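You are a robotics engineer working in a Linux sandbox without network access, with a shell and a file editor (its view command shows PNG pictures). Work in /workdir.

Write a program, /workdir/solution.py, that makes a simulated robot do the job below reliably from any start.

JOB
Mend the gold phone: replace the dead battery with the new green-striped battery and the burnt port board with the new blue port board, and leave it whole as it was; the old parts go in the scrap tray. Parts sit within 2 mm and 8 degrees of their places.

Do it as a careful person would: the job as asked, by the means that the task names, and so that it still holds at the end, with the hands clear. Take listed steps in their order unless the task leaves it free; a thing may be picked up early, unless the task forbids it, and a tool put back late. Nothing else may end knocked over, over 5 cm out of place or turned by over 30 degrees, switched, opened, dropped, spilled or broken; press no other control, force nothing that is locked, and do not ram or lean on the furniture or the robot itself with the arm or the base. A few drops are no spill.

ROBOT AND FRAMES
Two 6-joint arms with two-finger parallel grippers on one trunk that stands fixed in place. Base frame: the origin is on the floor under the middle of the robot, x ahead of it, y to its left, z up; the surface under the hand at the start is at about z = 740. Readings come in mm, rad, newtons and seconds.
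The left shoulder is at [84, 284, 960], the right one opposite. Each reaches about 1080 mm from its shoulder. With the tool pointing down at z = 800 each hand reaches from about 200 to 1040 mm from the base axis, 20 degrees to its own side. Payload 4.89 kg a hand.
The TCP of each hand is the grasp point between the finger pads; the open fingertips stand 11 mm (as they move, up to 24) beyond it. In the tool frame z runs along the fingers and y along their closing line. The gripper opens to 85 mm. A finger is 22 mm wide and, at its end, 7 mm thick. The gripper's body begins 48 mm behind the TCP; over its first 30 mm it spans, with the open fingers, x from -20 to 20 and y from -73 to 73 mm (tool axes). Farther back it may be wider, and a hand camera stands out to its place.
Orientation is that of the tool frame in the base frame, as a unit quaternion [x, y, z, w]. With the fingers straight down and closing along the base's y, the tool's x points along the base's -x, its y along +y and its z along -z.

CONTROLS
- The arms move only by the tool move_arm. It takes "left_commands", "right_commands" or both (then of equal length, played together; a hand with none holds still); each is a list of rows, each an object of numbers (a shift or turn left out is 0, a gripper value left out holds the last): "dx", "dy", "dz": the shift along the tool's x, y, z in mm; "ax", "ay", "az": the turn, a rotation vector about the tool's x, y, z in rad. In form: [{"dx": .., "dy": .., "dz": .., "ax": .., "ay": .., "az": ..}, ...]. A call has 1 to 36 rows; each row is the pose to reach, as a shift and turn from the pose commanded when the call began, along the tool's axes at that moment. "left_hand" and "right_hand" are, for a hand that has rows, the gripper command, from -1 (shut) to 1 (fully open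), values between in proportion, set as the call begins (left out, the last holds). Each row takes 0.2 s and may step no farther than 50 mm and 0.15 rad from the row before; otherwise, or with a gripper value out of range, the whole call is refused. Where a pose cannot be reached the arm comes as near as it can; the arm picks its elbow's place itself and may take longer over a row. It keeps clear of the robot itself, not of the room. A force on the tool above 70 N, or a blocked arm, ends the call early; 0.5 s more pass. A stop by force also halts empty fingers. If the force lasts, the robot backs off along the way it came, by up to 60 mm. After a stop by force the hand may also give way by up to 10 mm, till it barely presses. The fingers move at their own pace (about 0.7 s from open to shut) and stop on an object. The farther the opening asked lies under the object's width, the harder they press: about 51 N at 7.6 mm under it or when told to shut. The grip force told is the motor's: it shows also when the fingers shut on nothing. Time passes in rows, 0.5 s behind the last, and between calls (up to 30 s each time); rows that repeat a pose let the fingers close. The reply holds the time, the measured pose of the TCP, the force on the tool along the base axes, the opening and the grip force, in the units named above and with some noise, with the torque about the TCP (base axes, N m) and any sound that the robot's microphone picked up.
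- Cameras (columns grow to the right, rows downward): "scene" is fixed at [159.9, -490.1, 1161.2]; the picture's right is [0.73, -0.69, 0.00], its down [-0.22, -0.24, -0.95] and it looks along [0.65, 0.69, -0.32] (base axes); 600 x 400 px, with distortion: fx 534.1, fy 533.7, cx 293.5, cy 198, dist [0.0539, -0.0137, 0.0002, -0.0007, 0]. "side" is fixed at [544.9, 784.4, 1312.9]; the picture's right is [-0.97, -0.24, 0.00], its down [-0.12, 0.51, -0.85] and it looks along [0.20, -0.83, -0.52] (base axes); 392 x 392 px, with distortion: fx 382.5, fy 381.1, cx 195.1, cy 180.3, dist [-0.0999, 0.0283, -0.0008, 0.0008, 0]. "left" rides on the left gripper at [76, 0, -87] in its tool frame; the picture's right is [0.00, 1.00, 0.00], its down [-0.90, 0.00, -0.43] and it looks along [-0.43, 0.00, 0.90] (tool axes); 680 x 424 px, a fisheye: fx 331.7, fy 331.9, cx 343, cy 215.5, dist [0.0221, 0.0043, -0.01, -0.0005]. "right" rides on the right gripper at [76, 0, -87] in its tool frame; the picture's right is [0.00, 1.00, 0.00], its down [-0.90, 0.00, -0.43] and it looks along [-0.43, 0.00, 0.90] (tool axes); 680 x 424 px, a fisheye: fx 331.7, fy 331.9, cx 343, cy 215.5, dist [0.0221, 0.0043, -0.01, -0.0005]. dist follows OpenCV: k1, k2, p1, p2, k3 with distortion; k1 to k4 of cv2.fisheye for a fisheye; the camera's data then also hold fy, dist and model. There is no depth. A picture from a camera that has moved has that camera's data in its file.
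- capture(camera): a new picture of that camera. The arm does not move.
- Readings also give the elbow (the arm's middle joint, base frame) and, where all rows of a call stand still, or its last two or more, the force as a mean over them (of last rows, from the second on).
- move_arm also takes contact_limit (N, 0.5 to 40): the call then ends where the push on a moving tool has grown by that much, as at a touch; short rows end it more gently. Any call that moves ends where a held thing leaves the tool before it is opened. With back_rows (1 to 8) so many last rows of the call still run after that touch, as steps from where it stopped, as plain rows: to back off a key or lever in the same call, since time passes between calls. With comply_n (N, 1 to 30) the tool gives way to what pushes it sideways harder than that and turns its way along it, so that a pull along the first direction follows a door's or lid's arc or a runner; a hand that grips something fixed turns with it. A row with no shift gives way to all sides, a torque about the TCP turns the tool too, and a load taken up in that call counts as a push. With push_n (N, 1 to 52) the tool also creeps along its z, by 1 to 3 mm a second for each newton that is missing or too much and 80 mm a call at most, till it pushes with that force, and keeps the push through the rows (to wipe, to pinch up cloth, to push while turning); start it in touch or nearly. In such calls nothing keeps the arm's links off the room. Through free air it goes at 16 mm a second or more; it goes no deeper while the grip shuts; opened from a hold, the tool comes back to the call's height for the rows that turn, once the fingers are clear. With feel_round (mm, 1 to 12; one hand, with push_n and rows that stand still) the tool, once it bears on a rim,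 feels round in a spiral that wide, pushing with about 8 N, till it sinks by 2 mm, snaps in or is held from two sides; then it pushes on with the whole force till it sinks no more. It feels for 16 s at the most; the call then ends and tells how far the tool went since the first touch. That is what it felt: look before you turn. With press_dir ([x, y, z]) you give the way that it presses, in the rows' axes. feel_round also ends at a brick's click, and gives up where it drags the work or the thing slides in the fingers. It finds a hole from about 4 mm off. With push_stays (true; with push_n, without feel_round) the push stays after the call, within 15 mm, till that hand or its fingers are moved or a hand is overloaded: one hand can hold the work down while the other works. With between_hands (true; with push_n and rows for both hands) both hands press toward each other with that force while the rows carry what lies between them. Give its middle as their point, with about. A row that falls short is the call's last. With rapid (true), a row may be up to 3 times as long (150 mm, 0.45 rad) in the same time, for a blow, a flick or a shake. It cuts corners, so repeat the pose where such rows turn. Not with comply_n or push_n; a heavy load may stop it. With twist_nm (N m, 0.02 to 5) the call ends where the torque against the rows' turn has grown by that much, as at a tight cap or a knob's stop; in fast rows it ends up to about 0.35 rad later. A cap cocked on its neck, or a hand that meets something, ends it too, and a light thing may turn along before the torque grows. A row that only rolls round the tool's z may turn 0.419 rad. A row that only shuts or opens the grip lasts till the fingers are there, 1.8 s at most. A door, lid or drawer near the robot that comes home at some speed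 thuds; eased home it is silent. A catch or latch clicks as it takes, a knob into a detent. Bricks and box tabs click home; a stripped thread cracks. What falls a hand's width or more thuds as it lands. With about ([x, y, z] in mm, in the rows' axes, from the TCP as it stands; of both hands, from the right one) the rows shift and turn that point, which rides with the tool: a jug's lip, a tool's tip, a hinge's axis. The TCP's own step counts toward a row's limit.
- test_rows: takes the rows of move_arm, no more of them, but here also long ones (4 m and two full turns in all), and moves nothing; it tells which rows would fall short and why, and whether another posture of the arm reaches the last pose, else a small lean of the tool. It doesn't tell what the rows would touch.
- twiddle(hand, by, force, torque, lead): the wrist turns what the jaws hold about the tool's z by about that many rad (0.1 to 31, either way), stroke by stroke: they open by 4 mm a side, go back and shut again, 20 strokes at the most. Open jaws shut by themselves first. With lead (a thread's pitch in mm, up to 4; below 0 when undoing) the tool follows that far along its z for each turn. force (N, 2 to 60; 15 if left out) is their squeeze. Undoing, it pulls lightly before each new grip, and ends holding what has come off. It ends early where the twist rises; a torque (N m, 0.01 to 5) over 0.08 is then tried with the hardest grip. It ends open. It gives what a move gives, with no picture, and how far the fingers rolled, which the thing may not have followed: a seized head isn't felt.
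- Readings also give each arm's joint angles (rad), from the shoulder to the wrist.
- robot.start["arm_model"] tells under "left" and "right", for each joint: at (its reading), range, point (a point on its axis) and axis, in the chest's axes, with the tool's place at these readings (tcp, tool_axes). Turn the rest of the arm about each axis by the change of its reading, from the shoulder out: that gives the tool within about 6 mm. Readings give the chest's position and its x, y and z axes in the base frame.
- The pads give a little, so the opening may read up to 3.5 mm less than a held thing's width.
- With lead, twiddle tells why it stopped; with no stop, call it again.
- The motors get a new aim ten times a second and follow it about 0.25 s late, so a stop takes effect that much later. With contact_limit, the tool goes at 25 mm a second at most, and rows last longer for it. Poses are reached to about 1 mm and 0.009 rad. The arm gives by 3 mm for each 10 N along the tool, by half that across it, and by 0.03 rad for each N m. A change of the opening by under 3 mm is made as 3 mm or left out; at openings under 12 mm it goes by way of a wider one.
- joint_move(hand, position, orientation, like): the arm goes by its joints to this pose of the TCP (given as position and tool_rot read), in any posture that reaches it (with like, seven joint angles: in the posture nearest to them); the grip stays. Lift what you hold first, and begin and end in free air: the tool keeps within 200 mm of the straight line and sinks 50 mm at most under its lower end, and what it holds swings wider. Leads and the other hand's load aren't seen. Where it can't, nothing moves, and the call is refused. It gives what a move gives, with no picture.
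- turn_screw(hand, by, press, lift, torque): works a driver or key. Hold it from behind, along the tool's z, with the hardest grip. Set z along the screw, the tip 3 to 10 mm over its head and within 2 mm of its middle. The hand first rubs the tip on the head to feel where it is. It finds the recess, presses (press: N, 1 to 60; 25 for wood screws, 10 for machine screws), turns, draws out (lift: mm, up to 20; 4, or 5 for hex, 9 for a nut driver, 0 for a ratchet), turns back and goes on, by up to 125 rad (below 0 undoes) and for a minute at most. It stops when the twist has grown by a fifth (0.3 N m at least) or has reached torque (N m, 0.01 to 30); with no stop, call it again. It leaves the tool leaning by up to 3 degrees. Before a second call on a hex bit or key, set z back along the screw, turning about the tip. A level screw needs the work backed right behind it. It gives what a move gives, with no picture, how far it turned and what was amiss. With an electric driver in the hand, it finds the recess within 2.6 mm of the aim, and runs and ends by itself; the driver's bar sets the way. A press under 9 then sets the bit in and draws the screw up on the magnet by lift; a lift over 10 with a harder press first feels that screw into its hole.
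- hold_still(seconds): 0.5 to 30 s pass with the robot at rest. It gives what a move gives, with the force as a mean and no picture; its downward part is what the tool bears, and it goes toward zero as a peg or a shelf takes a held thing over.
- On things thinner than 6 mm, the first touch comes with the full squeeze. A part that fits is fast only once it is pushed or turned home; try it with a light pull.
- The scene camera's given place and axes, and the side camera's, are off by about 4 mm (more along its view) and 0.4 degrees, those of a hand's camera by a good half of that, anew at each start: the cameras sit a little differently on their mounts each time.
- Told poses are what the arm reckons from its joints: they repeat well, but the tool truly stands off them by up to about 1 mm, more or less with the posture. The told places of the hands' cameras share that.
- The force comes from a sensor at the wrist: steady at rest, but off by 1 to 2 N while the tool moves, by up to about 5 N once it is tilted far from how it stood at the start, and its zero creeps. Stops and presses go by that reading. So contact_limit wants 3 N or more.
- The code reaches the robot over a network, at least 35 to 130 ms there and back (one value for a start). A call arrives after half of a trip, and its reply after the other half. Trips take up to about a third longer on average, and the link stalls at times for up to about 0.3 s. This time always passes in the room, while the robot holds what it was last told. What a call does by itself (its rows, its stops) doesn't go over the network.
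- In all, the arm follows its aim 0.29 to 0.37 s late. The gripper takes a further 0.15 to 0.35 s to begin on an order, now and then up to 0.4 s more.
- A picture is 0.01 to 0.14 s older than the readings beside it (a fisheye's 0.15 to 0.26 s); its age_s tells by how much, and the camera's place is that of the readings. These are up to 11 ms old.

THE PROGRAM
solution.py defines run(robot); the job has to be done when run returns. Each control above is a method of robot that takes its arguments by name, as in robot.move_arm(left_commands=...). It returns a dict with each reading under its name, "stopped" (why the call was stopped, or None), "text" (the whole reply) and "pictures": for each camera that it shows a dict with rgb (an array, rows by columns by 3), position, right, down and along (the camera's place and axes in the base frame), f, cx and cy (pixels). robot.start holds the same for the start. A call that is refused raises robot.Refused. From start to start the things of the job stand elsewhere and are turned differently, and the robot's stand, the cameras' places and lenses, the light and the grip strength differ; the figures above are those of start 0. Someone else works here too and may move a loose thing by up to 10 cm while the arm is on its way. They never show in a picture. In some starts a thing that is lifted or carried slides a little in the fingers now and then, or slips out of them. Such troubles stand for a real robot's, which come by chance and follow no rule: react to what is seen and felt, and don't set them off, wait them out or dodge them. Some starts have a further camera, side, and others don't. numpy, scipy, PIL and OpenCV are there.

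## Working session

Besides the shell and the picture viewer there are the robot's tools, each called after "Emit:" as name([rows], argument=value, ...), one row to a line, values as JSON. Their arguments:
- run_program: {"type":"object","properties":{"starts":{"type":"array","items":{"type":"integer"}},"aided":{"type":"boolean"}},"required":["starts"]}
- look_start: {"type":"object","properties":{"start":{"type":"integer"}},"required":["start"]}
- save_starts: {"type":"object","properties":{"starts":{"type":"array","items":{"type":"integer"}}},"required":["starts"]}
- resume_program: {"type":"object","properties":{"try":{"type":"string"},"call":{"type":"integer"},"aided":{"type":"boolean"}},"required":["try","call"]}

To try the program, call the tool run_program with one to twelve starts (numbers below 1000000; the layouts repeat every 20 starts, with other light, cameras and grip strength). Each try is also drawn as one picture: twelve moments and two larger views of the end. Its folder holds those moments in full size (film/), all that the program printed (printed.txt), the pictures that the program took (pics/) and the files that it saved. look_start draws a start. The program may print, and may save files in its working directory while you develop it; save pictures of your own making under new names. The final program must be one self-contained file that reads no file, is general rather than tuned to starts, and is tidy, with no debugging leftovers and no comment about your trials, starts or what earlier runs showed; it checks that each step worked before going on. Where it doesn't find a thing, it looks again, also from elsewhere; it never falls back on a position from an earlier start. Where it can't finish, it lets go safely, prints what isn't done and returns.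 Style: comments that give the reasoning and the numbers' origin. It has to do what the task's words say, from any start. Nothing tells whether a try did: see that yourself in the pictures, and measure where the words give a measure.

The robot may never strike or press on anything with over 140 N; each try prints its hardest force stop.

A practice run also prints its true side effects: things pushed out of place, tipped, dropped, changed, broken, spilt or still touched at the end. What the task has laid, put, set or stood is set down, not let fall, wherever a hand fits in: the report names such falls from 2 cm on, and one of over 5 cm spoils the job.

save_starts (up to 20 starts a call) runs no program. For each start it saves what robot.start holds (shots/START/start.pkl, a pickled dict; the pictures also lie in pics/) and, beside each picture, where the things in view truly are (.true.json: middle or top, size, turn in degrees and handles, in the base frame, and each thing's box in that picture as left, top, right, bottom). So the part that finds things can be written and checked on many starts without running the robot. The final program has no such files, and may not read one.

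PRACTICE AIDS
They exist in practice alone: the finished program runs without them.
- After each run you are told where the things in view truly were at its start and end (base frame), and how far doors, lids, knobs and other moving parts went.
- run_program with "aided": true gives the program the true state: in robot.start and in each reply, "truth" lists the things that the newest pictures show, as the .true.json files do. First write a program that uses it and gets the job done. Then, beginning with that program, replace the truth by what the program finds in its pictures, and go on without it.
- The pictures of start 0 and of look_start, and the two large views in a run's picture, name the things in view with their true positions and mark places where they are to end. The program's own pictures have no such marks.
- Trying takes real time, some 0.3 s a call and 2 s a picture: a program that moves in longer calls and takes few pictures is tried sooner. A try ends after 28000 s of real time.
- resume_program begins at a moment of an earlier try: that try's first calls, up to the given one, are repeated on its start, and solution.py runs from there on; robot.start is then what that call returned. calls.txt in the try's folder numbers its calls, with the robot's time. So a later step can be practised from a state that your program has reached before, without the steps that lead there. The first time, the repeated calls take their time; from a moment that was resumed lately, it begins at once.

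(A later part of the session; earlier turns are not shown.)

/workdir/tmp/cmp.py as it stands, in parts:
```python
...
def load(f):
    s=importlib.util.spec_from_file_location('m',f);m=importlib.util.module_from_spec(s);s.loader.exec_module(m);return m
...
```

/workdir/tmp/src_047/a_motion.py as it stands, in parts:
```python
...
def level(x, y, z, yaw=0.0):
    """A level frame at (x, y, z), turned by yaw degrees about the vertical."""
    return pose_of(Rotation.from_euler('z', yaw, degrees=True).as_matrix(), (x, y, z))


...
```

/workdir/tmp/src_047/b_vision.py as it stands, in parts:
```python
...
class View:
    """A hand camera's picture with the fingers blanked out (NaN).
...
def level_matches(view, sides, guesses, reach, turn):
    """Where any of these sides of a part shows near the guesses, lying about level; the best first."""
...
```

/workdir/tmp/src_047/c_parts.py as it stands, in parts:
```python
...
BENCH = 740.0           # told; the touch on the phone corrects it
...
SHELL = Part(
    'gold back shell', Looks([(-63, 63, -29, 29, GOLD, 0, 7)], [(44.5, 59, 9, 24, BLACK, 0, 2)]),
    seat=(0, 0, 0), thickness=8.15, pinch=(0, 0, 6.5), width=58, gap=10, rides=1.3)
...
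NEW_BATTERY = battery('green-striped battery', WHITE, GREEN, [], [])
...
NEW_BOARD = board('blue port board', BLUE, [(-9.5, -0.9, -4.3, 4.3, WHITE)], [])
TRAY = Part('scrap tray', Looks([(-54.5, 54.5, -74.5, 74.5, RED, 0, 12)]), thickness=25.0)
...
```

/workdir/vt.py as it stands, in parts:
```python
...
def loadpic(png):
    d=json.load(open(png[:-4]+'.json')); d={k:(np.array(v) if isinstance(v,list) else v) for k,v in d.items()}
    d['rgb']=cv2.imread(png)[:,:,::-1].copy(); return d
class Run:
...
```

View /workdir/tmp/m.png

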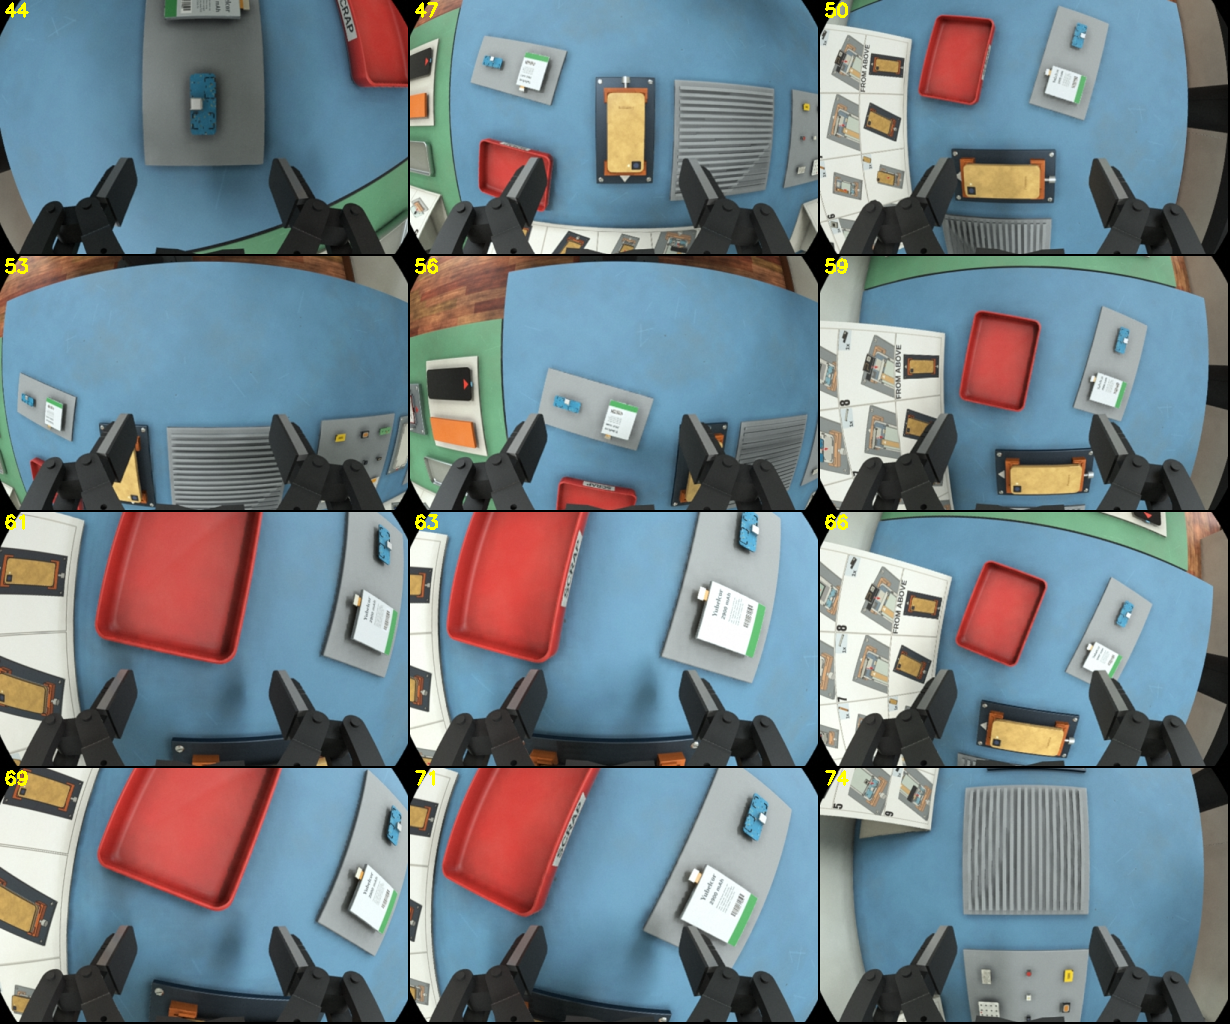

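```bash
cd /workdir && sed -n 260,620p src/d_job.py
```

```text
        side, pose = self.find(part, all_round=True)
        # Three views tell the height of a corner to a millimetre or two: on a small part, 7 degrees of tilt.
        if side.corners(pose).mean() < self.bench + 1.5:
            pose = at_height(levelled(pose), self.bench + side.thickness)
        elif np.ptp(side.corners(pose)) < 2.5 or tilt_of(pose) < 7:
            pose = levelled(pose)
        if side is part and self.at_seat(part, pose):
            return part, pose
        # What is in the fingers' way is found out by touch: each fumble leads on to the next grip.
        # First come those with the jaws' line nearest to level (in steps of 10 degrees).
        holds = sorted(side.holds, key=lambda hold: abs((pose @ hold.grip(0))[2, 1]) // 0.17)
        self.fumbles += 1
        return holds[(self.fumbles - 1) % len(holds)], pose

    def take(self, part, lean=None):
        """Grip the part, note how it sits in the hand and lift it: the pose in which it lay."""
        part, pose = self.measure(part)
        # The wrist cannot roll to yaws of 130 to 185; with some margin, the hand faces about there.
        past_stop = abs(wrap(yaw_of(pose) + part.turn - 155)) < 40
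        grip = part.grip(part.lean if lean is None else lean, about_face=past_stop)
        note('hold', part.pinch, part.turn, 'tilt', round(tilt_of(pose), 1))  # DEV
        note('felt', part.name, np.round(pose[:3, 3], 2), 'over table seat', round(pose[2, 3] - (self.phone @ part.seat)[2, 3], 2), 'over bench', round(pose[2, 3] - self.bench, 2))  # DEV
        self.travel(shifted(pose @ grip, dz=part.depth + 6), opening=part.opening)
        # A last look corrects a loose part's place, unless the hand leans too far over for that.
        if pose is not self.seats.get(part) and lean is None:
            seen, share = fit([self.look()], part.looks, pose)
            log_fit('hover', part, pose, seen, share)  # DEV
            if share < 0.35:    # from here the view is slanting, and partly hidden by the fingers
                raise Mishap(f'the {part.name} is not where it was a moment ago')
            pose = seen
        # The motor's brackets leave little of it free, so there the fingertips bear down on them.
        cramped = part is MOTOR and self.at_seat(part, pose)
        bite = part.depth - self.lower(pose @ grip, 2.0 if cramped else 0.5)
        # It takes 2.3 mm of its side between the pads to hold a part square; half of that will get it
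        # out of an awkward place.
        if bite < (1.2 if self.retrying else 2.3):
            raise Mishap(f'something keeps the fingers from the {part.name}')
        if cramped:
            self.move(shifted(self.arm.aim, dz=-3), heed=0.0)
        self.arm.set_opening(0)
        note('   width', self.arm.opening)  # DEV
        if abs(self.arm.opening - part.width) > 2.5:
            self.arm.set_opening(part.opening)
            raise Mishap(f'the fingers missed the {part.name}')
        view = self.look()
        # The jaws centre and square the part; only its place along the pads is left to be seen.
        squared = view.tool @ inverse(grip)
        squared = squared @ level(*(np.add(part.along[:3], (0, 0, 1)) * (inverse(squared) @ pose)[:3, 3]))
        seen, share = fit([view], part.looks, squared, free=part.along)
        log_fit('gripped', part, squared, seen, share)  # DEV
        self.part, self.held, self.fumbles = part, inverse(view.tool) @ seen, 0
        note('   held', np.round((self.held @ grip)[:3, 3], 2))  # DEV
        # Clips let go at up to 40 N, by when the arm has given 14 mm and more.
        self.arm.sounds.clear()  # DEV
        slack = self.arm.force[2]
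        self.move(shifted(self.arm.aim, dz=10), step=2, heed=0.0)
        for _ in range(3):
            # What bore down on the brackets has to be taken off the pull.
            if self.arm.force[2] < slack - (14 if cramped else 6):
                self.move(shifted(self.arm.aim, dz=5), step=2, heed=0.0)
        note('   pulled', self.arm.sounds, self.arm.force, np.round(self.arm.pose[:3, 3] - view.tool[:3, 3], 1))  # DEV
        return pose

    def release(self):
        self.arm.set_opening(self.part_with().opening)
        self.lift(12)

    def set_down(self, spot, roll=0):
        """Put the held part on the surface at the spot, by touch; `roll` turns it about the jaws' line."""
        rolled = hand_axes(self.part.turn, roll) @ hand_axes(self.part.turn).T
        pose = spot @ pose_of(rolled, (0, 0, self.part.thickness))
        excess, outward = self.arm.overreach(pose @ inverse(self.held))
        if excess > 0:
            # The hand leans out to get there; the part then touches with one edge first.
            lean = Rotation.from_rotvec(min(excess / 220, 0.6) * np.array([outward[1], -outward[0], 0]))
            pose = pose_of(lean.as_matrix() @ pose[:3, :3], pose[:3, 3])
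        goal = shifted(pose, dz=spot[2, 3] - self.part.lowest(pose)) @ inverse(self.held)
        self.travel(self.cruising(goal))
        # Pushed by its edge, a leaning part would be prised out before the touch is felt.
        height = self.lower(goal, 1 if excess > 0 else 6)
        if height > 8 + roll / 10:    # it may come to lie on another part; rolled, it may hang lower
            raise Mishap(f'something is in the way under the {self.part.name}')
        self.release()

    def lay_aside(self, roll=0):
        side = self.part
        # Gripped about face, the part cannot be turned all the way back.
        if abs(yaw_of(self.spot @ inverse(self.held))) > 150:
            self.spot = self.spot @ level(0, 0, 0, 45)
        self.set_down(self.spot, roll)
        self.laid[side.whole] = self.places[side.whole] = shifted(self.spot, dz=side.thickness)

    def turn_up(self, part):
        """If the part has fallen on its back or an edge, roll it over till its face shows."""
        # First it is moved to open mat. Rolled past upright, it then topples the right way.
        for roll in (0, 110, 110, 110, 110):
            side, _ = self.find(part)
            if side is part:
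                return
            if not roll:
                self.spot = self.free_spot(side, to_roll=True)
            # Its knuckles let the hand lean 65 degrees one way, its camera 45 the other.
            self.take(part, lean=-65 if roll else None)
            self.lay_aside(roll)
        raise Mishap(f'the {part.name} will not lie face up')

    def in_tray(self, part):
        """Look whether the part's middle is over the tray's floor, which ends 10 mm within the rim."""
        _, tray = self.find(TRAY)
        try:
            self.find(part)
        except Trouble as trouble:
            # Leaning on the tray's wall it is not recognised; then the place where it left the hand counts.
            print(trouble)
        inside = inverse(tray) @ self.places[part]
        note('   in tray', np.round(inside[:3, 3], 1))  # DEV
        return bool(np.all(np.abs(inside[:2, 3]) < TRAY.looks.half - 10))

    def insert(self, seat):
        """Lower the held part into its seat and let go."""
        part = self.part
        goal = seat @ inverse(self.held)
        self.travel(self.cruising(goal))
        view = self.look()
        expected = view.tool @ self.held
        seen, share = fit([view], part.looks, expected, free=part.along)
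        log_fit('carried', part, expected, seen, share)  # DEV
        if share < 0.2 or apart(seen, expected) > 0.7:    # the seats have about 1 mm of play
            raise Mishap(f'the {part.name} has slid in the fingers')
        self.arm.sounds.clear()
        height = self.lower(goal, 2)
        if height > part.rides + 0.6:
            # The seat's rim catches a part from about 1 mm off: circle on it with a light load (3 N).
            middle = at_height(goal, self.arm.aim[2, 3] - 1.5)
            circle = [shifted(middle, *level(0, 0, 0, angle)[:2, 0] * min(1.3, angle / 270))
                      for angle in range(0, 721, 30)]
            self.move(*circle, middle, heed=0.0)
            self.lift(2)
            height = self.lower(goal, 2)
        if height > part.rides + 3:    # it rests on something else than its seat
            raise Mishap(f'the {part.name} does not drop into its seat')
        self.release()

    def press_home(self, part, seat):
        """See that the part lies in its seat; press harder and harder till its clips snap, if it has any."""
        side, pose = self.find(part)
        log_fit('placed', part, seat, pose, 1)  # DEV
        if side is not part or not alike(pose, seat, 1.5, 4):    # no more than its seat's play
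            raise Mishap(f'the {part.name} lies askew')
        height = self.feel(part, seat)[2, 3] - seat[2, 3]
        note('   proud', part.name, round(height, 2), self.arm.sounds)  # DEV
        if part.rides and height < part.rides + 0.8:    # any higher it is jammed, and is not forced
            touch, slack = self.arm.aim, self.arm.force[2]
            # The arm is a spring of about 2 N a mm, and push fits take up to 45 N.
            for depth in range(6, 34, 3):
                if self.arm.heard('snap') or self.arm.force[2] - slack > 52:
                    break
                self.move(shifted(touch, dz=-depth), step=1.5, heed=0.0)
                note('   press', np.round(self.arm.z - fingertips(0) - seat[2, 3], 2), self.arm.force, self.arm.sounds)  # DEV
            self.move(shifted(touch, dz=5), step=6)
            height = self.feel(part, seat)[2, 3] - seat[2, 3]
            note('   proud', part.name, round(height, 2), self.arm.sounds)  # DEV
        self.lift(12)
        # Home, the part lies as low as it did before the repair; on clips or a rim, 1.2 mm higher or
        # more. Two touches agree to 0.5 mm. Where there are clips, their snap is a second witness.
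        if height > (0.9 if part.rides else 0.7):
            raise Mishap(f'the {part.name} stands {height:.1f} mm proud')
        if part.rides and not self.arm.heard('snap'):
            raise Mishap(f'the {part.name} has not snapped in')

    def let_go(self):
        """Back off, and lay whatever the hand holds on the mat."""
        try:
            self.lift(10)
            if self.part:
                self.lay_aside()
        except Mishap as mishap:
            print(mishap)
            if self.part:
                self.arm.set_opening(self.part_with().opening)

    # ------------------------------------------------------------ the steps

    def persist(self, step, part):
        """Do the step; after a mishap, look where the part is now and begin anew."""
        note('=====', step.__name__, part.name)  # DEV
        for attempt in range(12):    # enough to get through all of a part's grips
            self.retrying = attempt > 0
            try:
                return step(part)
            except Mishap as mishap:
                print(f'{mishap}; trying again')
                self.let_go()
        raise Trouble(f'the {part.name} keeps giving trouble')

    def take_off(self, part):
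        self.spot = self.free_spot(part)
        self.take(part)
        self.lay_aside()

    def throw_out(self, part):
        if part not in self.untouched and self.in_tray(part):
            return
        self.spot = self.free_spot(part)
        _, tray = self.find(TRAY)
        if abs(yaw_of(tray)) > 90:
            tray = tray @ level(0, 0, 0, 180)
        self.take(part)
        # The jaws open along the tray, where the parts lie side by side: the battery just off the
        # middle, the board at the freer end, with the fingers clear of the wall. The floor is 4 mm thick.
        aside = -14
        if part is OLD_BOARD:
            taken = (inverse(tray) @ self.places[OLD_BATTERY])[1, 3]
            aside = np.copysign(min(46, 55 - self.part.opening / 2), -taken)
        spot = at_height(tray, self.bench + 4) @ level(-5, aside, 0, -self.part.turn)
        self.set_down(spot @ level(0, 0, 0, 180 * (abs(yaw_of(spot @ inverse(self.held))) > 90)))
        if not self.in_tray(part):
            raise Mishap(f'the {part.name} is not in the tray')

    def put_in(self, part):
        seat = self.seats[REPLACES.get(part, part)]
        if self.retrying:
            self.turn_up(part)
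            if part not in self.laid:
                # Where the mishap left it, it may lie tilted: it is to be gripped from the flat mat.
                self.take_off(part)
        self.spot = self.free_spot(part)
        pose = self.take(part)
        if self.part is not part or not is_level(pose):
            raise Mishap(f'the {part.name} was not lying flat and face up')
        self.insert(seat)
        self.press_home(part, seat)


def run(robot):
    start_log()  # DEV
    job = Repair(robot)
    # The order is the leaflet's, except that the motor is handled while the battery's bay is
    # empty: a finger needs that room.
    steps = [('find', job.survey, SHELL)]
    steps += [('take off', job.take_off, part) for part in (SHELL, SPEAKER, GUARD, RETAINER, RIBBON)]
    steps += [('scrap', job.throw_out, OLD_BATTERY), ('take off', job.take_off, MOTOR),
              ('scrap', job.throw_out, OLD_BOARD)]
    steps += [('fit', job.put_in, part)
              for part in (NEW_BOARD, MOTOR, NEW_BATTERY, RIBBON, RETAINER, GUARD, SPEAKER, SHELL)]
    steps += [('check on', job.throw_out, part) for part in (OLD_BATTERY, OLD_BOARD)]
    try:
        while steps:
            _, step, part = steps[0]
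            job.persist(step, part)
            del steps[0]
        print('The phone is mended.')
    except (Trouble, robot.Refused) as trouble:
        job.let_go()
        left = ', '.join(f'{verb} the {part.name}' for verb, _, part in steps)
        print(f'Giving up: {trouble}. Not done: {left}.')
    # The open hand ends well clear of the work.
    job.arm.move(at_height(job.arm.aim, max(job.arm.z, BENCH + 250)), opening=WIDE)
```

```bash
cd /workdir && cat src/c_parts.py; cat ver2.py; nproc; ls runs | tail -30
```

```text
# ---------------------------------------------------------------- the phone's parts

# Sizes, colours and seats are those of this phone model and its kit, measured in the hand camera's
# pictures and by touch. Where the things stand in the room is found anew each time.

BENCH = 740.0           # told; the touch on the phone corrects it
IN_JIG = 31.3           # height of the closed phone over the bench, the highest thing on the mat
CRUISE = BENCH + 66     # TCP height at which shut fingertips (24 mm) clear the phone by 10 mm
FARTHEST = 800.0        # the leaflet stands behind the work, so looks are taken from no farther out

GOLD, BLACK, DARK, GREY = (195, 155, 85), (35, 35, 38), (62, 62, 62), (120, 120, 115)
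WHITE, STEEL, ORANGE = (215, 218, 212), (165, 165, 155), (210, 145, 65)
GREEN, BLUE, BROWN, RED = (75, 155, 88), (55, 125, 160), (85, 72, 52), (150, 40, 38)


class Part:
    """A part of this phone model. Its frame is the middle of its top, x toward the camera end.

    seat: its frame in that of the shell. thickness: how high it lies on a flat surface.
    pinch: (x, y, depth under its top) of the fingertips. width, gap: between the jaws, and
    how much wider they may stand in the phone. turn, lean: the hand's yaw and pitch against it.
    rides: how far over its seat it lies on its clips before it is pressed; 0 if it has none.
    """

    def __init__(self, name, looks, seat=(0, 0, 0), thickness=0.0, pinch=(0, 0, 0), width=0.0, gap=0.0,
                 turn=0.0, lean=0.0, rides=0.0):
        self.name, self.looks, self.seat, self.thickness = name, looks, level(*seat), thickness
        self.pinch, self.depth, self.width, self.opening = pinch, pinch[2], width, width + gap
        self.turn, self.lean, self.rides = turn, lean, rides
        self.along = np.eye(6)[1 if turn else 0]    # the way that the pads run, as a fit's freedom
        self.least_share = 0.55                     # of its edges have to show for it to count as found
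        # Other sides up and other grips are Parts too, with this one as their whole.
        self.whole, self.sides, self.holds = self, [self], [self]

    def may_lie(self, height, solids, prints=()):
        """Add a way in which it may lie after a fall: how high it is then, and how it looks from above."""
        looks = Looks(solids, prints)
        # It is pinched by its ends, near the long side that comes up when it is rolled over.
        turn, width = -90 * (looks.half[0] > looks.half[1]), 2 * looks.half.max()
        pinch = level(0, 0, 0, turn)[:2, 0] * max(looks.half.min() - 3, 0)
        side = Part(self.name, looks, thickness=height, pinch=(*pinch, min(height - 0.3, 6)), width=width,
                    gap=min(WIDE - width, 10), turn=turn)
        side.whole, side.least_share = self, 0.72    # plainer than a face, it is more easily mistaken
        self.sides.append(side)
        if height == self.thickness:    # on its back, the face's other grips serve in mirror image
            side.may_be_held(*((-hold.pinch[0], hold.pinch[1], hold.width, hold.turn) for hold in self.holds))

    def may_be_held(self, *holds):
        """Add other grips, each (x, y, width, turn), for when it has fallen somewhere awkward."""
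        for x, y, width, turn in holds:
            hold = Part(self.name, self.looks, thickness=self.thickness, pinch=(x, y, self.depth),
                        width=width, gap=min(WIDE - width, 5), turn=turn)
            hold.whole = self.whole
            self.holds.append(hold)

    def grip(self, lean, about_face=False):
        """The tool's pose in its frame. A leaning hand pinches with the lower corners of its 22 mm pads."""
        axes = hand_axes(self.turn + 180 * about_face, lean)
        corner = (11 * np.sign(lean), 0, fingertips(self.width))
        return pose_of(axes, np.multiply(self.pinch, (1, 1, -1)) - axes @ corner)

    def corners(self, pose):
        """The heights of the corners of its underside in this pose."""
        x, y = self.looks.half
        return apply(pose, [(i * x, j * y, -self.thickness) for i in (-1, 1) for j in (-1, 1)])[:, 2]

    def lowest(self, pose):
        return self.corners(pose).min()


def battery(name, body, stripe, prints, stains):
    text = [(18, 22, -20, 3, GREY), (10, 14, -20, 3, GREY), (-14.5, -9, -19, 1, GREY)]
    looks = Looks([(-30, 30, -24, 24, body)], [(-29.7, -20, -23.7, 23.7, stripe), *prints],
                  [(30, 33, -15, -7, ORANGE), *text, *stains])
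    return Part(name, looks, seat=(-6, 0, -3.8), thickness=4.7, pinch=(2, 0, 3.7), width=48, gap=6)


def board(name, plate, socket, stains):
    # Low brackets on the plate hold the motor and the ribbon's plug.
    brackets = [(x, x + 4, y, y + 0.8) for x in (-8.2, 4.2) for y in (-19, -7.4)]
    brackets += [(x, x + 0.8, y, y + 4.1) for x in (-8.3, 7.5) for y in (-19, -10.7)]
    brackets += [(1.1, 9.5, y, y + 0.8) for y in (3.7, 19.4)]
    brackets += [(x, x + 0.8, y, y + 3.7) for x in (1.1, 8.7) for y in (3.7, 16.5)]
    solids = [(-9.5, 9.5, -23, 23, plate, -3.7, 2.5), *((*each, BLACK, -2.5) for each in brackets), *socket]
    # The plate is too thin to pinch, so the board is taken by its socket.
    return Part(name, Looks(solids, [], stains), seat=(-48.8, 0, -3.4), thickness=4.9,
                pinch=(-5.2, -5, 3.7), width=8.8, gap=5.2, turn=-90, lean=-10)


# Each pinch is where the phone leaves room for two 22 x 7 mm fingertips beside the part.
SHELL = Part(
    'gold back shell', Looks([(-63, 63, -29, 29, GOLD, 0, 7)], [(44.5, 59, 9, 24, BLACK, 0, 2)]),
    seat=(0, 0, 0), thickness=8.15, pinch=(0, 0, 6.5), width=58, gap=10, rides=1.3)
SPEAKER = Part(
    'loudspeaker',
    Looks([(-8.5, 8.5, -23, 23, DARK, 0, 2.5)],
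          [(-5, 5, 3.3, 19.3, STEEL, 0, 3.5), (-3.6, 3.6, 4.7, 17.9, DARK, 0, 2.2)],
          [(-1, 1.6, -19, -1, GREY)]),
    seat=(-49, 0, -1.15), thickness=5.3, pinch=(0, 0, 4.3), width=46, gap=8, rides=1.3)
GUARD = Part(
    'board guard',
    Looks([(-13.3, 0.3, -24, 24, DARK), (-13.3, 13.3, -24, 10.5, DARK)],
          [(0.7, 9.7, -20.3, -10.8, WHITE), (9, 10.2, -5.8, 7.2, GOLD), (1.5, 10.2, -5.8, -4.6, GOLD),
           (1.5, 2.7, -5.8, 5.4, GOLD), (-3.2, 2.7, 4.2, 5.4, GOLD)],
          [(2.2, 8.2, -18.8, -12.3, GREY)]),
    seat=(45, 0, -1.15), thickness=5.3, pinch=(3.5, 0, 4.3), width=48, gap=8, rides=1.3)
RETAINER = Part(
    'steel retainer',
    Looks([(-4, 4, -22.5, 22.5, STEEL)],
          [(-3, -1, 19.5, 21.5, DARK, 0, 1), (-3, -1, -21.5, -19.5, DARK, 0, 1)]),
    seat=(31.2, 1.4, -2.3), thickness=4.4, pinch=(7.5, 0, 3.3), width=45, gap=8, rides=1.3)
RIBBON = Part(
    'ribbon bridge',
    Looks([(33.5, 40.5, -7, 7, DARK, -0.5), (-40.5, -33.5, -7, 7, DARK, -0.5),
           (-36.3, 36.3, -6.1, 6.1, ORANGE)],
          [], [(23.5, 26.5, -3, 3, WHITE), (26.5, 29.5, -1.6, 1.6, WHITE)]),
    seat=(-6.3, 12, -3.0), thickness=3.7, pinch=(0, -2.5, 3.7), width=81, gap=4, turn=-90, lean=-15, rides=1.3)
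MOTOR = Part(
    'buzzer motor', Looks([(-7, 7, -5, 5, STEEL)], [(-2.9, 2.9, -2.9, 2.9, DARK)]),
    seat=(-48.8, -12.8, -3.2), thickness=3.8, pinch=(0, -3.5, 3.1), width=14, gap=5, turn=-90)
OLD_BATTERY = battery('dead battery', DARK, GREY, [(-16.6, -8, -20.7, 2.7, WHITE)], [(-2, 6, -12, -4, RED)])
NEW_BATTERY = battery('green-striped battery', WHITE, GREEN, [], [])
OLD_BOARD = board('burnt port board', BROWN, [],
                  [(-9.5, 4, -11, 11, BLACK, -3.7, 5), (-9.5, -1, -4.4, 4.4, BROWN)])
NEW_BOARD = board('blue port board', BLUE, [(-9.5, -0.9, -4.3, 4.3, WHITE)], [])
TRAY = Part('scrap tray', Looks([(-54.5, 54.5, -74.5, 74.5, RED, 0, 12)]), thickness=25.0)

# Across the part, or with only a corner of the pads on it, so that the fingers stay clear of one side.
SHELL.may_be_held((-35, 0, 58, 0), (35, 0, 58, 0), (-55, 0, 58, 0), (55, 0, 58, 0))
SPEAKER.may_be_held((0, 0, 17, -90), (0, 22, 17, -90), (0, -22, 17, -90), (-10, 0, 46, 0), (10, 0, 46, 0))
GUARD.may_be_held((0, -7, 26.6, -90), (-6.5, 24, 13.6, -90), (0, -24, 26.6, -90), (-14, 0, 48, 0))
RETAINER.may_be_held((0, 0, 8, -90), (0, 22, 8, -90), (0, -22, 8, -90), (-7.5, 0, 45, 0))
MOTOR.may_be_held((0, 0, 10, 0), (0, 3.5, 14, -90), (-10, 0, 10, 0), (10, 0, 10, 0),
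                  (0, 9, 14, -90), (0, -9, 14, -90))
for kind in (OLD_BATTERY, NEW_BATTERY):
    kind.may_be_held((0, 6, 60, -90), (-22, 0, 48, 0), (22, 0, 48, 0), (0, 24, 60, -90), (0, -27, 60, -90))
for kind in (OLD_BOARD, NEW_BOARD):
    kind.may_be_held((-5.2, 8, 8.8, -90), (-13, 0, 8.6, 0), (-5.2, -10, 8.8, -90))
# Only by its plugs: the film between them might buckle.
RIBBON.may_be_held((-44.5, 0, 14, 0), (44.5, 0, 14, 0), (0, 10, 81, -90), (0, -10, 81, -90))

# On their backs.
SPEAKER.may_lie(5.3, [(-8.5, 8.5, -23, 23, DARK, 0, 2.5)])
GUARD.may_lie(5.3, [(-0.3, 13.3, -24, 24, DARK), (-13.3, 13.3, -24, 10.5, DARK)])
RETAINER.may_lie(4.4, [(-4, 4, -20, 20, STEEL, -3.6),
                       (-4, 4, 19.5, 22.5, STEEL), (-4, 4, -22.5, -19.5, STEEL)],
                 [(-0.8, 3.7, -16.5, -8.5, DARK, -1.5)])
RIBBON.may_lie(3.7, [(-34, 34, -6.1, 6.1, ORANGE, -3.2),
                     (33.5, 40.5, -7, 7, DARK), (-40.5, -33.5, -7, 7, DARK)])
MOTOR.may_lie(3.8, [(-7, 7, -5, 5, STEEL)])
OLD_BOARD.may_lie(2.7, [(-9.5, 9.5, -23, 23, BROWN, 0, 2.5)])
NEW_BOARD.may_lie(4.0, [(-9.5, 9.5, -23, 23, BLUE, 0, 2.5)])
# On an edge, the face toward the side that rolling brings up.
RETAINER.may_lie(8, [(1.4, 2.2, -22.5, 22.5, STEEL),
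                     (-2.2, 2.2, 19.5, 22.5, STEEL), (-2.2, 2.2, -22.5, -19.5, STEEL)])
RIBBON.may_lie(14, [(-35, 35, -2.4, -1, ORANGE, -1),
                    (33.5, 40.5, -1.8, 1.9, DARK), (-40.5, -33.5, -1.8, 1.9, DARK)])
MOTOR.may_lie(10, [(-7, 7, -1.9, 1.9, STEEL)])

BUILT_IN = (SHELL, SPEAKER, GUARD, RETAINER, RIBBON, OLD_BATTERY, MOTOR, OLD_BOARD)
REPLACES = {NEW_BATTERY: OLD_BATTERY, NEW_BOARD: OLD_BOARD}
# the inside of the phone, from a run without a log: the last close looks at the retainer and at the loudspeaker
from vt import *
ims=[];EYE=Run('043_start48').eye
names=sorted((os.path.basename(d) for d in glob.glob(f'runs/{sys.argv[1]}_start*')),key=lambda s:int(s.split('start')[1]))
for name in names:
    fs=sorted(glob.glob(f'runs/{name}/pics/*_left.png'),key=lambda f:int(os.path.basename(f).split('_')[0]))
    ps=np.array([json.load(open(f[:-4]+'.json'))['position'] for f in fs])
    i=next(i for i in range(3,len(ps)-6) if np.all(abs(ps[i:i+7,2]-900)<3))
    y=147 if ps[i+1,1]<200 else 247
    col=[]
    for x in (770,690):
        k=np.flatnonzero((np.hypot(ps[:,0]-x,ps[:,1]-y)<5)&(abs(ps[:,2]-905)<3))[-1]
        col.append(show(View(loadpic(fs[k]),EYE,np.eye(4),85),level(739,y,768),72,38,.45,grid=False))
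    im=np.vstack(col);cv2.putText(im,name[9:],(4,14),0,.5,(0,255,255),2);ims.append(im)
tile(ims,12)
2
045_start65
045_start66
045_start67
045_start68
045_start69
045_start70
045_start71
045_start72
045_start73
045_start74
045_start75
045_start76
046_start14
046_start54
046_start57
046_start62
046_start65
046_start74
047_start77
047_start78
047_start79
047_start80
047_start81
047_start82
047_start83
047_start84
047_start85
047_start86
047_start87
047_start94
```

```bash
cd /workdir && cat > tmp/far.py <<'E'
import vt,time
from vt import *
import builtins
P=builtins.print
vt.note=lambda *a:None
EYE=Run('043_start48').eye
names=[os.path.basename(d) for r in sys.argv[1:] for d in sorted(glob.glob(f'runs/{r}_start*'))]
for name in names:
    fs=sorted(glob.glob(f'runs/{name}/pics/*_left.png'),key=lambda f:int(os.path.basename(f).split('_')[0]))[:26]
    ps=np.array([json.load(open(f[:-4]+'.json'))['position'] for f in fs])
    for lo in ((700,130),(700,30)):
        ks=np.flatnonzero((np.hypot(ps[:,0]-lo[0],ps[:,1]-lo[1])<6)&(abs(ps[:,2]-1080)<6))
        if not len(ks): continue
        v=View(loadpic(fs[ks[0]]),EYE,np.eye(4),85);out=[]
        for part in (SHELL,NEW_BATTERY,NEW_BOARD,TRAY):
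            o=[]
            for up in ((10,22) if part is SHELL else (10,0)):
                t=time.time()
                ms=[m for m in level_matches(v,[part],[level(*lo,BENCH+part.thickness+up,0)],280,180)[:3] if m.pose[0,3]<930]
                o.append('%d,%d,%d %.2f/%d'%(*ms[0].pose[:3,3],ms[0].share,len(ms)) if ms else '-')
            out.append(' '.join(o))
        P(name[9:],lo[1],' | '.join(out),'%.1fs'%(time.time()-t),flush=True)
E
export OMP_NUM_THREADS=1; (PYTHONPATH=.:$PYTHONPATH timeout 560 python tmp/far.py 047 > tmp/far1.txt 2>&1 &  PYTHONPATH=.:$PYTHONPATH timeout 560 python tmp/far.py 045 > tmp/far2.txt 2>&1; wait); cat tmp/far1.txt tmp/far2.txt
```

```text
77 130 737,147,773 0.66/1 737,147,773 0.66/1 | 609,17,753 0.52/2 603,9,734 0.45/2 | 609,-74,757 0.35/3 605,-82,744 0.26/1 | - - 2.1s
78 130 737,144,769 0.81/1 737,144,769 0.80/1 | 586,71,740 0.59/2 584,69,734 0.59/3 | 595,-19,752 0.55/1 594,-22,747 0.52/1 | - - 2.1s
78 30 741,145,769 0.82/1 741,145,769 0.83/1 | 595,75,751 0.52/3 595,75,752 0.45/3 | 601,-17,757 0.50/1 598,-17,751 0.45/1 | 815,-84,765 0.79/2 813,-82,766 0.72/2 2.2s
79 130 740,146,771 0.84/1 740,146,771 0.84/1 | 611,0,759 0.58/2 609,-4,751 0.74/2 | 558,-81,754 0.49/2 555,-86,747 0.45/1 | - - 2.3s
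80 130 738,148,770 0.70/1 736,147,775 0.80/1 | 663,25,755 0.61/2 663,25,755 0.61/3 | 647,-66,756 0.43/1 646,-71,748 0.43/1 | - - 2.3s
80 30 742,146,772 0.70/1 740,144,776 0.83/1 | 667,25,758 0.59/2 667,25,757 0.62/1 | 652,-66,763 0.63/1 652,-67,761 0.62/1 | 826,-63,772 0.87/2 828,-64,766 0.46/2 2.1s
81 130 742,143,769 0.76/1 742,143,769 0.78/1 | 579,92,747 0.46/2 574,90,736 0.45/2 | 547,6,755 0.59/1 544,4,749 0.53/1 | - - 2.5s
81 30 740,148,770 0.77/1 740,148,770 0.79/1 | 581,98,756 0.60/2 581,98,756 0.60/2 | 545,11,756 0.50/1 543,10,751 0.41/1 | 814,-24,765 0.85/3 814,-24,765 0.85/3 2.1s
82 130 736,145,773 0.80/1 736,145,773 0.79/1 | 628,-17,751 0.68/2 628,-17,751 0.68/2 | 601,-106,753 0.48/1 600,-110,747 0.49/1 | - - 2.0s
82 30 742,149,766 0.61/1 740,146,771 0.79/1 | 634,-12,760 0.58/2 632,-14,752 0.67/2 | 606,-103,756 0.66/1 605,-105,752 0.66/1 | 818,-62,768 0.86/2 821,-62,762 0.84/2 2.1s
83 130 735,145,770 0.85/1 735,145,770 0.84/1 | 594,-21,748 0.46/3 593,-25,741 0.60/3 | 628,-105,755 0.40/1 626,-112,746 0.45/1 | - - 2.1s
83 30 739,145,769 0.73/1 739,145,769 0.72/1 | 600,-17,756 0.57/3 600,-17,756 0.56/3 | 631,-106,754 0.60/1 630,-107,750 0.62/1 | 820,-49,766 0.84/2 822,-49,761 0.84/2 2.0s
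84 130 736,148,770 0.85/1 736,148,770 0.85/1 | 624,14,734 0.69/3 623,12,730 0.74/2 | 664,-61,758 0.58/1 664,-65,752 0.49/1 | 815,63,772 0.42/2 823,62,760 0.43/2 2.1s
84 30 737,147,770 0.86/1 737,147,770 0.86/1 | 630,22,754 0.57/2 631,22,754 0.65/2 | 665,-64,754 0.67/1 665,-64,754 0.68/1 | 809,9,772 0.56/3 813,6,765 0.91/3 2.2s
85 130 - - | 642,77,758 0.55/3 642,77,758 0.56/3 | 635,-17,756 0.60/2 634,-18,753 0.64/1 | 777,21,767 0.57/2 779,20,764 0.80/2 2.1s
85 30 737,252,760 0.53/1 738,244,770 0.82/2 | 642,73,754 0.46/3 642,72,754 0.46/3 | 637,-20,758 0.56/1 636,-20,756 0.58/1 | 780,15,767 0.94/2 783,16,761 0.84/2 2.0s
86 130 738,148,771 0.89/1 738,148,771 0.88/1 | 673,-15,755 0.57/1 674,-18,751 0.55/2 | 670,-107,758 0.50/2 670,-113,750 0.44/2 | - - 2.2s
86 30 738,150,765 0.70/1 737,147,771 0.90/1 | 673,-17,756 0.57/3 673,-17,756 0.56/3 | 670,-108,761 0.56/2 669,-110,757 0.53/1 | 862,-54,766 0.63/2 864,-56,763 0.62/2 2.2s
87 130 737,145,768 0.60/1 737,145,770 0.67/1 | 657,7,751 0.64/3 657,7,751 0.63/3 | 622,-77,754 0.52/1 620,-81,747 0.44/1 | - - 2.0s
87 30 743,146,770 0.77/2 743,146,770 0.76/1 | 663,11,751 0.61/2 663,11,751 0.60/2 | 627,-76,753 0.58/1 627,-76,752 0.57/1 | 825,-73,767 0.76/3 826,-73,761 0.84/2 2.1s
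94 130 743,143,769 0.94/1 743,143,769 0.94/1 | 609,18,747 0.49/2 603,10,728 0.54/2 | 651,-61,758 0.61/1 649,-65,749 0.51/1 | - - 2.1s
94 30 740,149,770 0.88/1 740,149,770 0.86/1 | 610,28,756 0.65/3 609,28,756 0.63/3 | 647,-57,753 0.55/1 647,-57,753 0.55/1 | 906,-46,765 0.73/2 906,-46,765 0.74/2 2.5s
65 130 - - | 643,76,759 0.61/2 643,76,757 0.57/2 | 636,-17,759 0.63/2 636,-18,758 0.65/1 | 780,20,769 0.72/2 781,19,768 0.80/2 2.1s
65 30 742,255,766 0.53/1 739,248,775 0.81/1 | 643,78,758 0.46/3 642,78,755 0.49/2 | 635,-16,755 0.62/1 635,-16,753 0.58/1 | 781,19,769 0.80/2 782,18,765 0.70/2 2.1s
66 130 739,147,761 0.78/1 738,147,763 0.75/1 | 675,-18,746 0.63/3 675,-18,746 0.63/3 | 673,-110,747 0.49/1 672,-112,744 0.47/1 | - - 2.2s
66 30 736,148,761 0.93/1 736,148,761 0.92/1 | 673,-16,746 0.58/3 673,-17,746 0.60/3 | 669,-112,742 0.63/1 669,-112,742 0.64/1 | 854,-47,771 0.47/2 862,-54,758 0.84/2 2.0s
67 130 737,142,767 0.80/1 737,142,767 0.81/1 | 658,7,754 0.61/2 658,8,754 0.60/3 | 622,-80,750 0.45/2 621,-83,745 0.47/2 | - - 2.0s
67 30 741,145,768 0.92/1 741,145,768 0.94/1 | 662,11,753 0.62/2 662,11,752 0.62/2 | 628,-75,754 0.57/1 626,-76,748 0.53/1 | 823,-73,763 0.82/2 827,-74,757 0.84/2 2.1s
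68 130 739,148,771 0.89/1 739,148,771 0.90/1 | 572,47,743 0.52/2 568,45,734 0.61/2 | 562,-42,753 0.58/1 560,-44,749 0.62/1 | 764,-26,774 0.71/3 760,-34,763 0.26/3 2.3s
69 130 741,147,771 0.80/1 741,147,771 0.79/1 | 668,-23,755 0.55/2 668,-27,748 0.65/2 | 656,-119,750 0.48/2 655,-123,746 0.46/2 | - - 2.1s
70 130 737,147,771 0.74/1 737,147,771 0.74/1 | 689,21,750 0.63/2 689,21,750 0.63/2 | 702,-66,760 0.49/1 702,-70,752 0.41/1 | - - 2.0s
70 30 740,148,766 0.63/1 739,145,771 0.81/1 | 690,22,757 0.60/2 690,22,754 0.47/1 | 704,-70,756 0.61/1 704,-70,756 0.59/1 | 834,-48,768 0.83/2 838,-48,762 0.81/3 2.0s
71 130 - - | 642,87,761 0.51/2 636,81,733 0.51/2 | 653,-6,758 0.47/1 651,-10,750 0.48/1 | 788,112,772 0.92/2 790,110,765 0.56/2 2.0s
71 30 741,257,764 0.57/1 737,247,777 0.74/2 | 643,85,764 0.53/3 641,88,754 0.40/3 | 653,-6,759 0.48/1 653,-6,759 0.49/1 | 781,105,775 0.21/2 - 2.1s
72 130 738,148,772 0.87/1 738,148,772 0.87/1 | 612,17,758 0.56/2 610,13,751 0.67/2 | 556,-62,752 0.53/2 554,-65,746 0.49/2 | - - 2.1s
72 30 738,148,766 0.69/1 736,146,771 0.81/1 | 605,14,744 0.44/2 601,13,732 0.50/2 | 555,-62,754 0.51/1 553,-64,750 0.47/1 | 781,-99,776 0.42/2 783,-107,763 0.72/2 2.1s
73 130 738,146,774 0.87/1 738,146,774 0.87/1 | 648,21,743 0.62/2 647,18,737 0.65/2 | 663,-65,759 0.53/2 661,-71,748 0.41/1 | - - 2.1s
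74 130 736,147,773 0.88/1 736,147,773 0.87/1 | 601,22,749 0.49/2 597,16,734 0.59/2 | 644,-56,758 0.29/1 641,-64,747 0.44/2 | - - 2.1s
74 30 736,143,770 0.81/2 736,143,770 0.83/1 | 603,21,756 0.51/2 603,21,756 0.51/2 | 643,-64,753 0.55/3 643,-64,752 0.51/2 | 901,-52,766 0.70/2 905,-52,761 0.74/3 2.1s
75 130 735,145,770 0.83/1 735,145,770 0.83/1 | 582,6,758 0.51/2 582,6,758 0.51/2 | 632,-72,758 0.57/1 629,-79,747 0.38/1 | 785,-6,775 0.58/2 777,-11,764 0.42/2 2.1s
76 130 737,147,771 0.89/1 737,147,771 0.89/1 | 572,-6,743 0.49/3 569,-10,734 0.67/3 | 607,-89,756 0.60/1 605,-94,749 0.56/1 | - - 2.1s
76 30 740,147,765 0.76/1 738,145,769 0.95/1 | 578,-2,755 0.54/2 578,-2,755 0.54/2 | 608,-91,755 0.63/1 607,-93,752 0.59/1 | 805,-49,775 0.59/2 809,-57,765 0.88/2 2.1s
```

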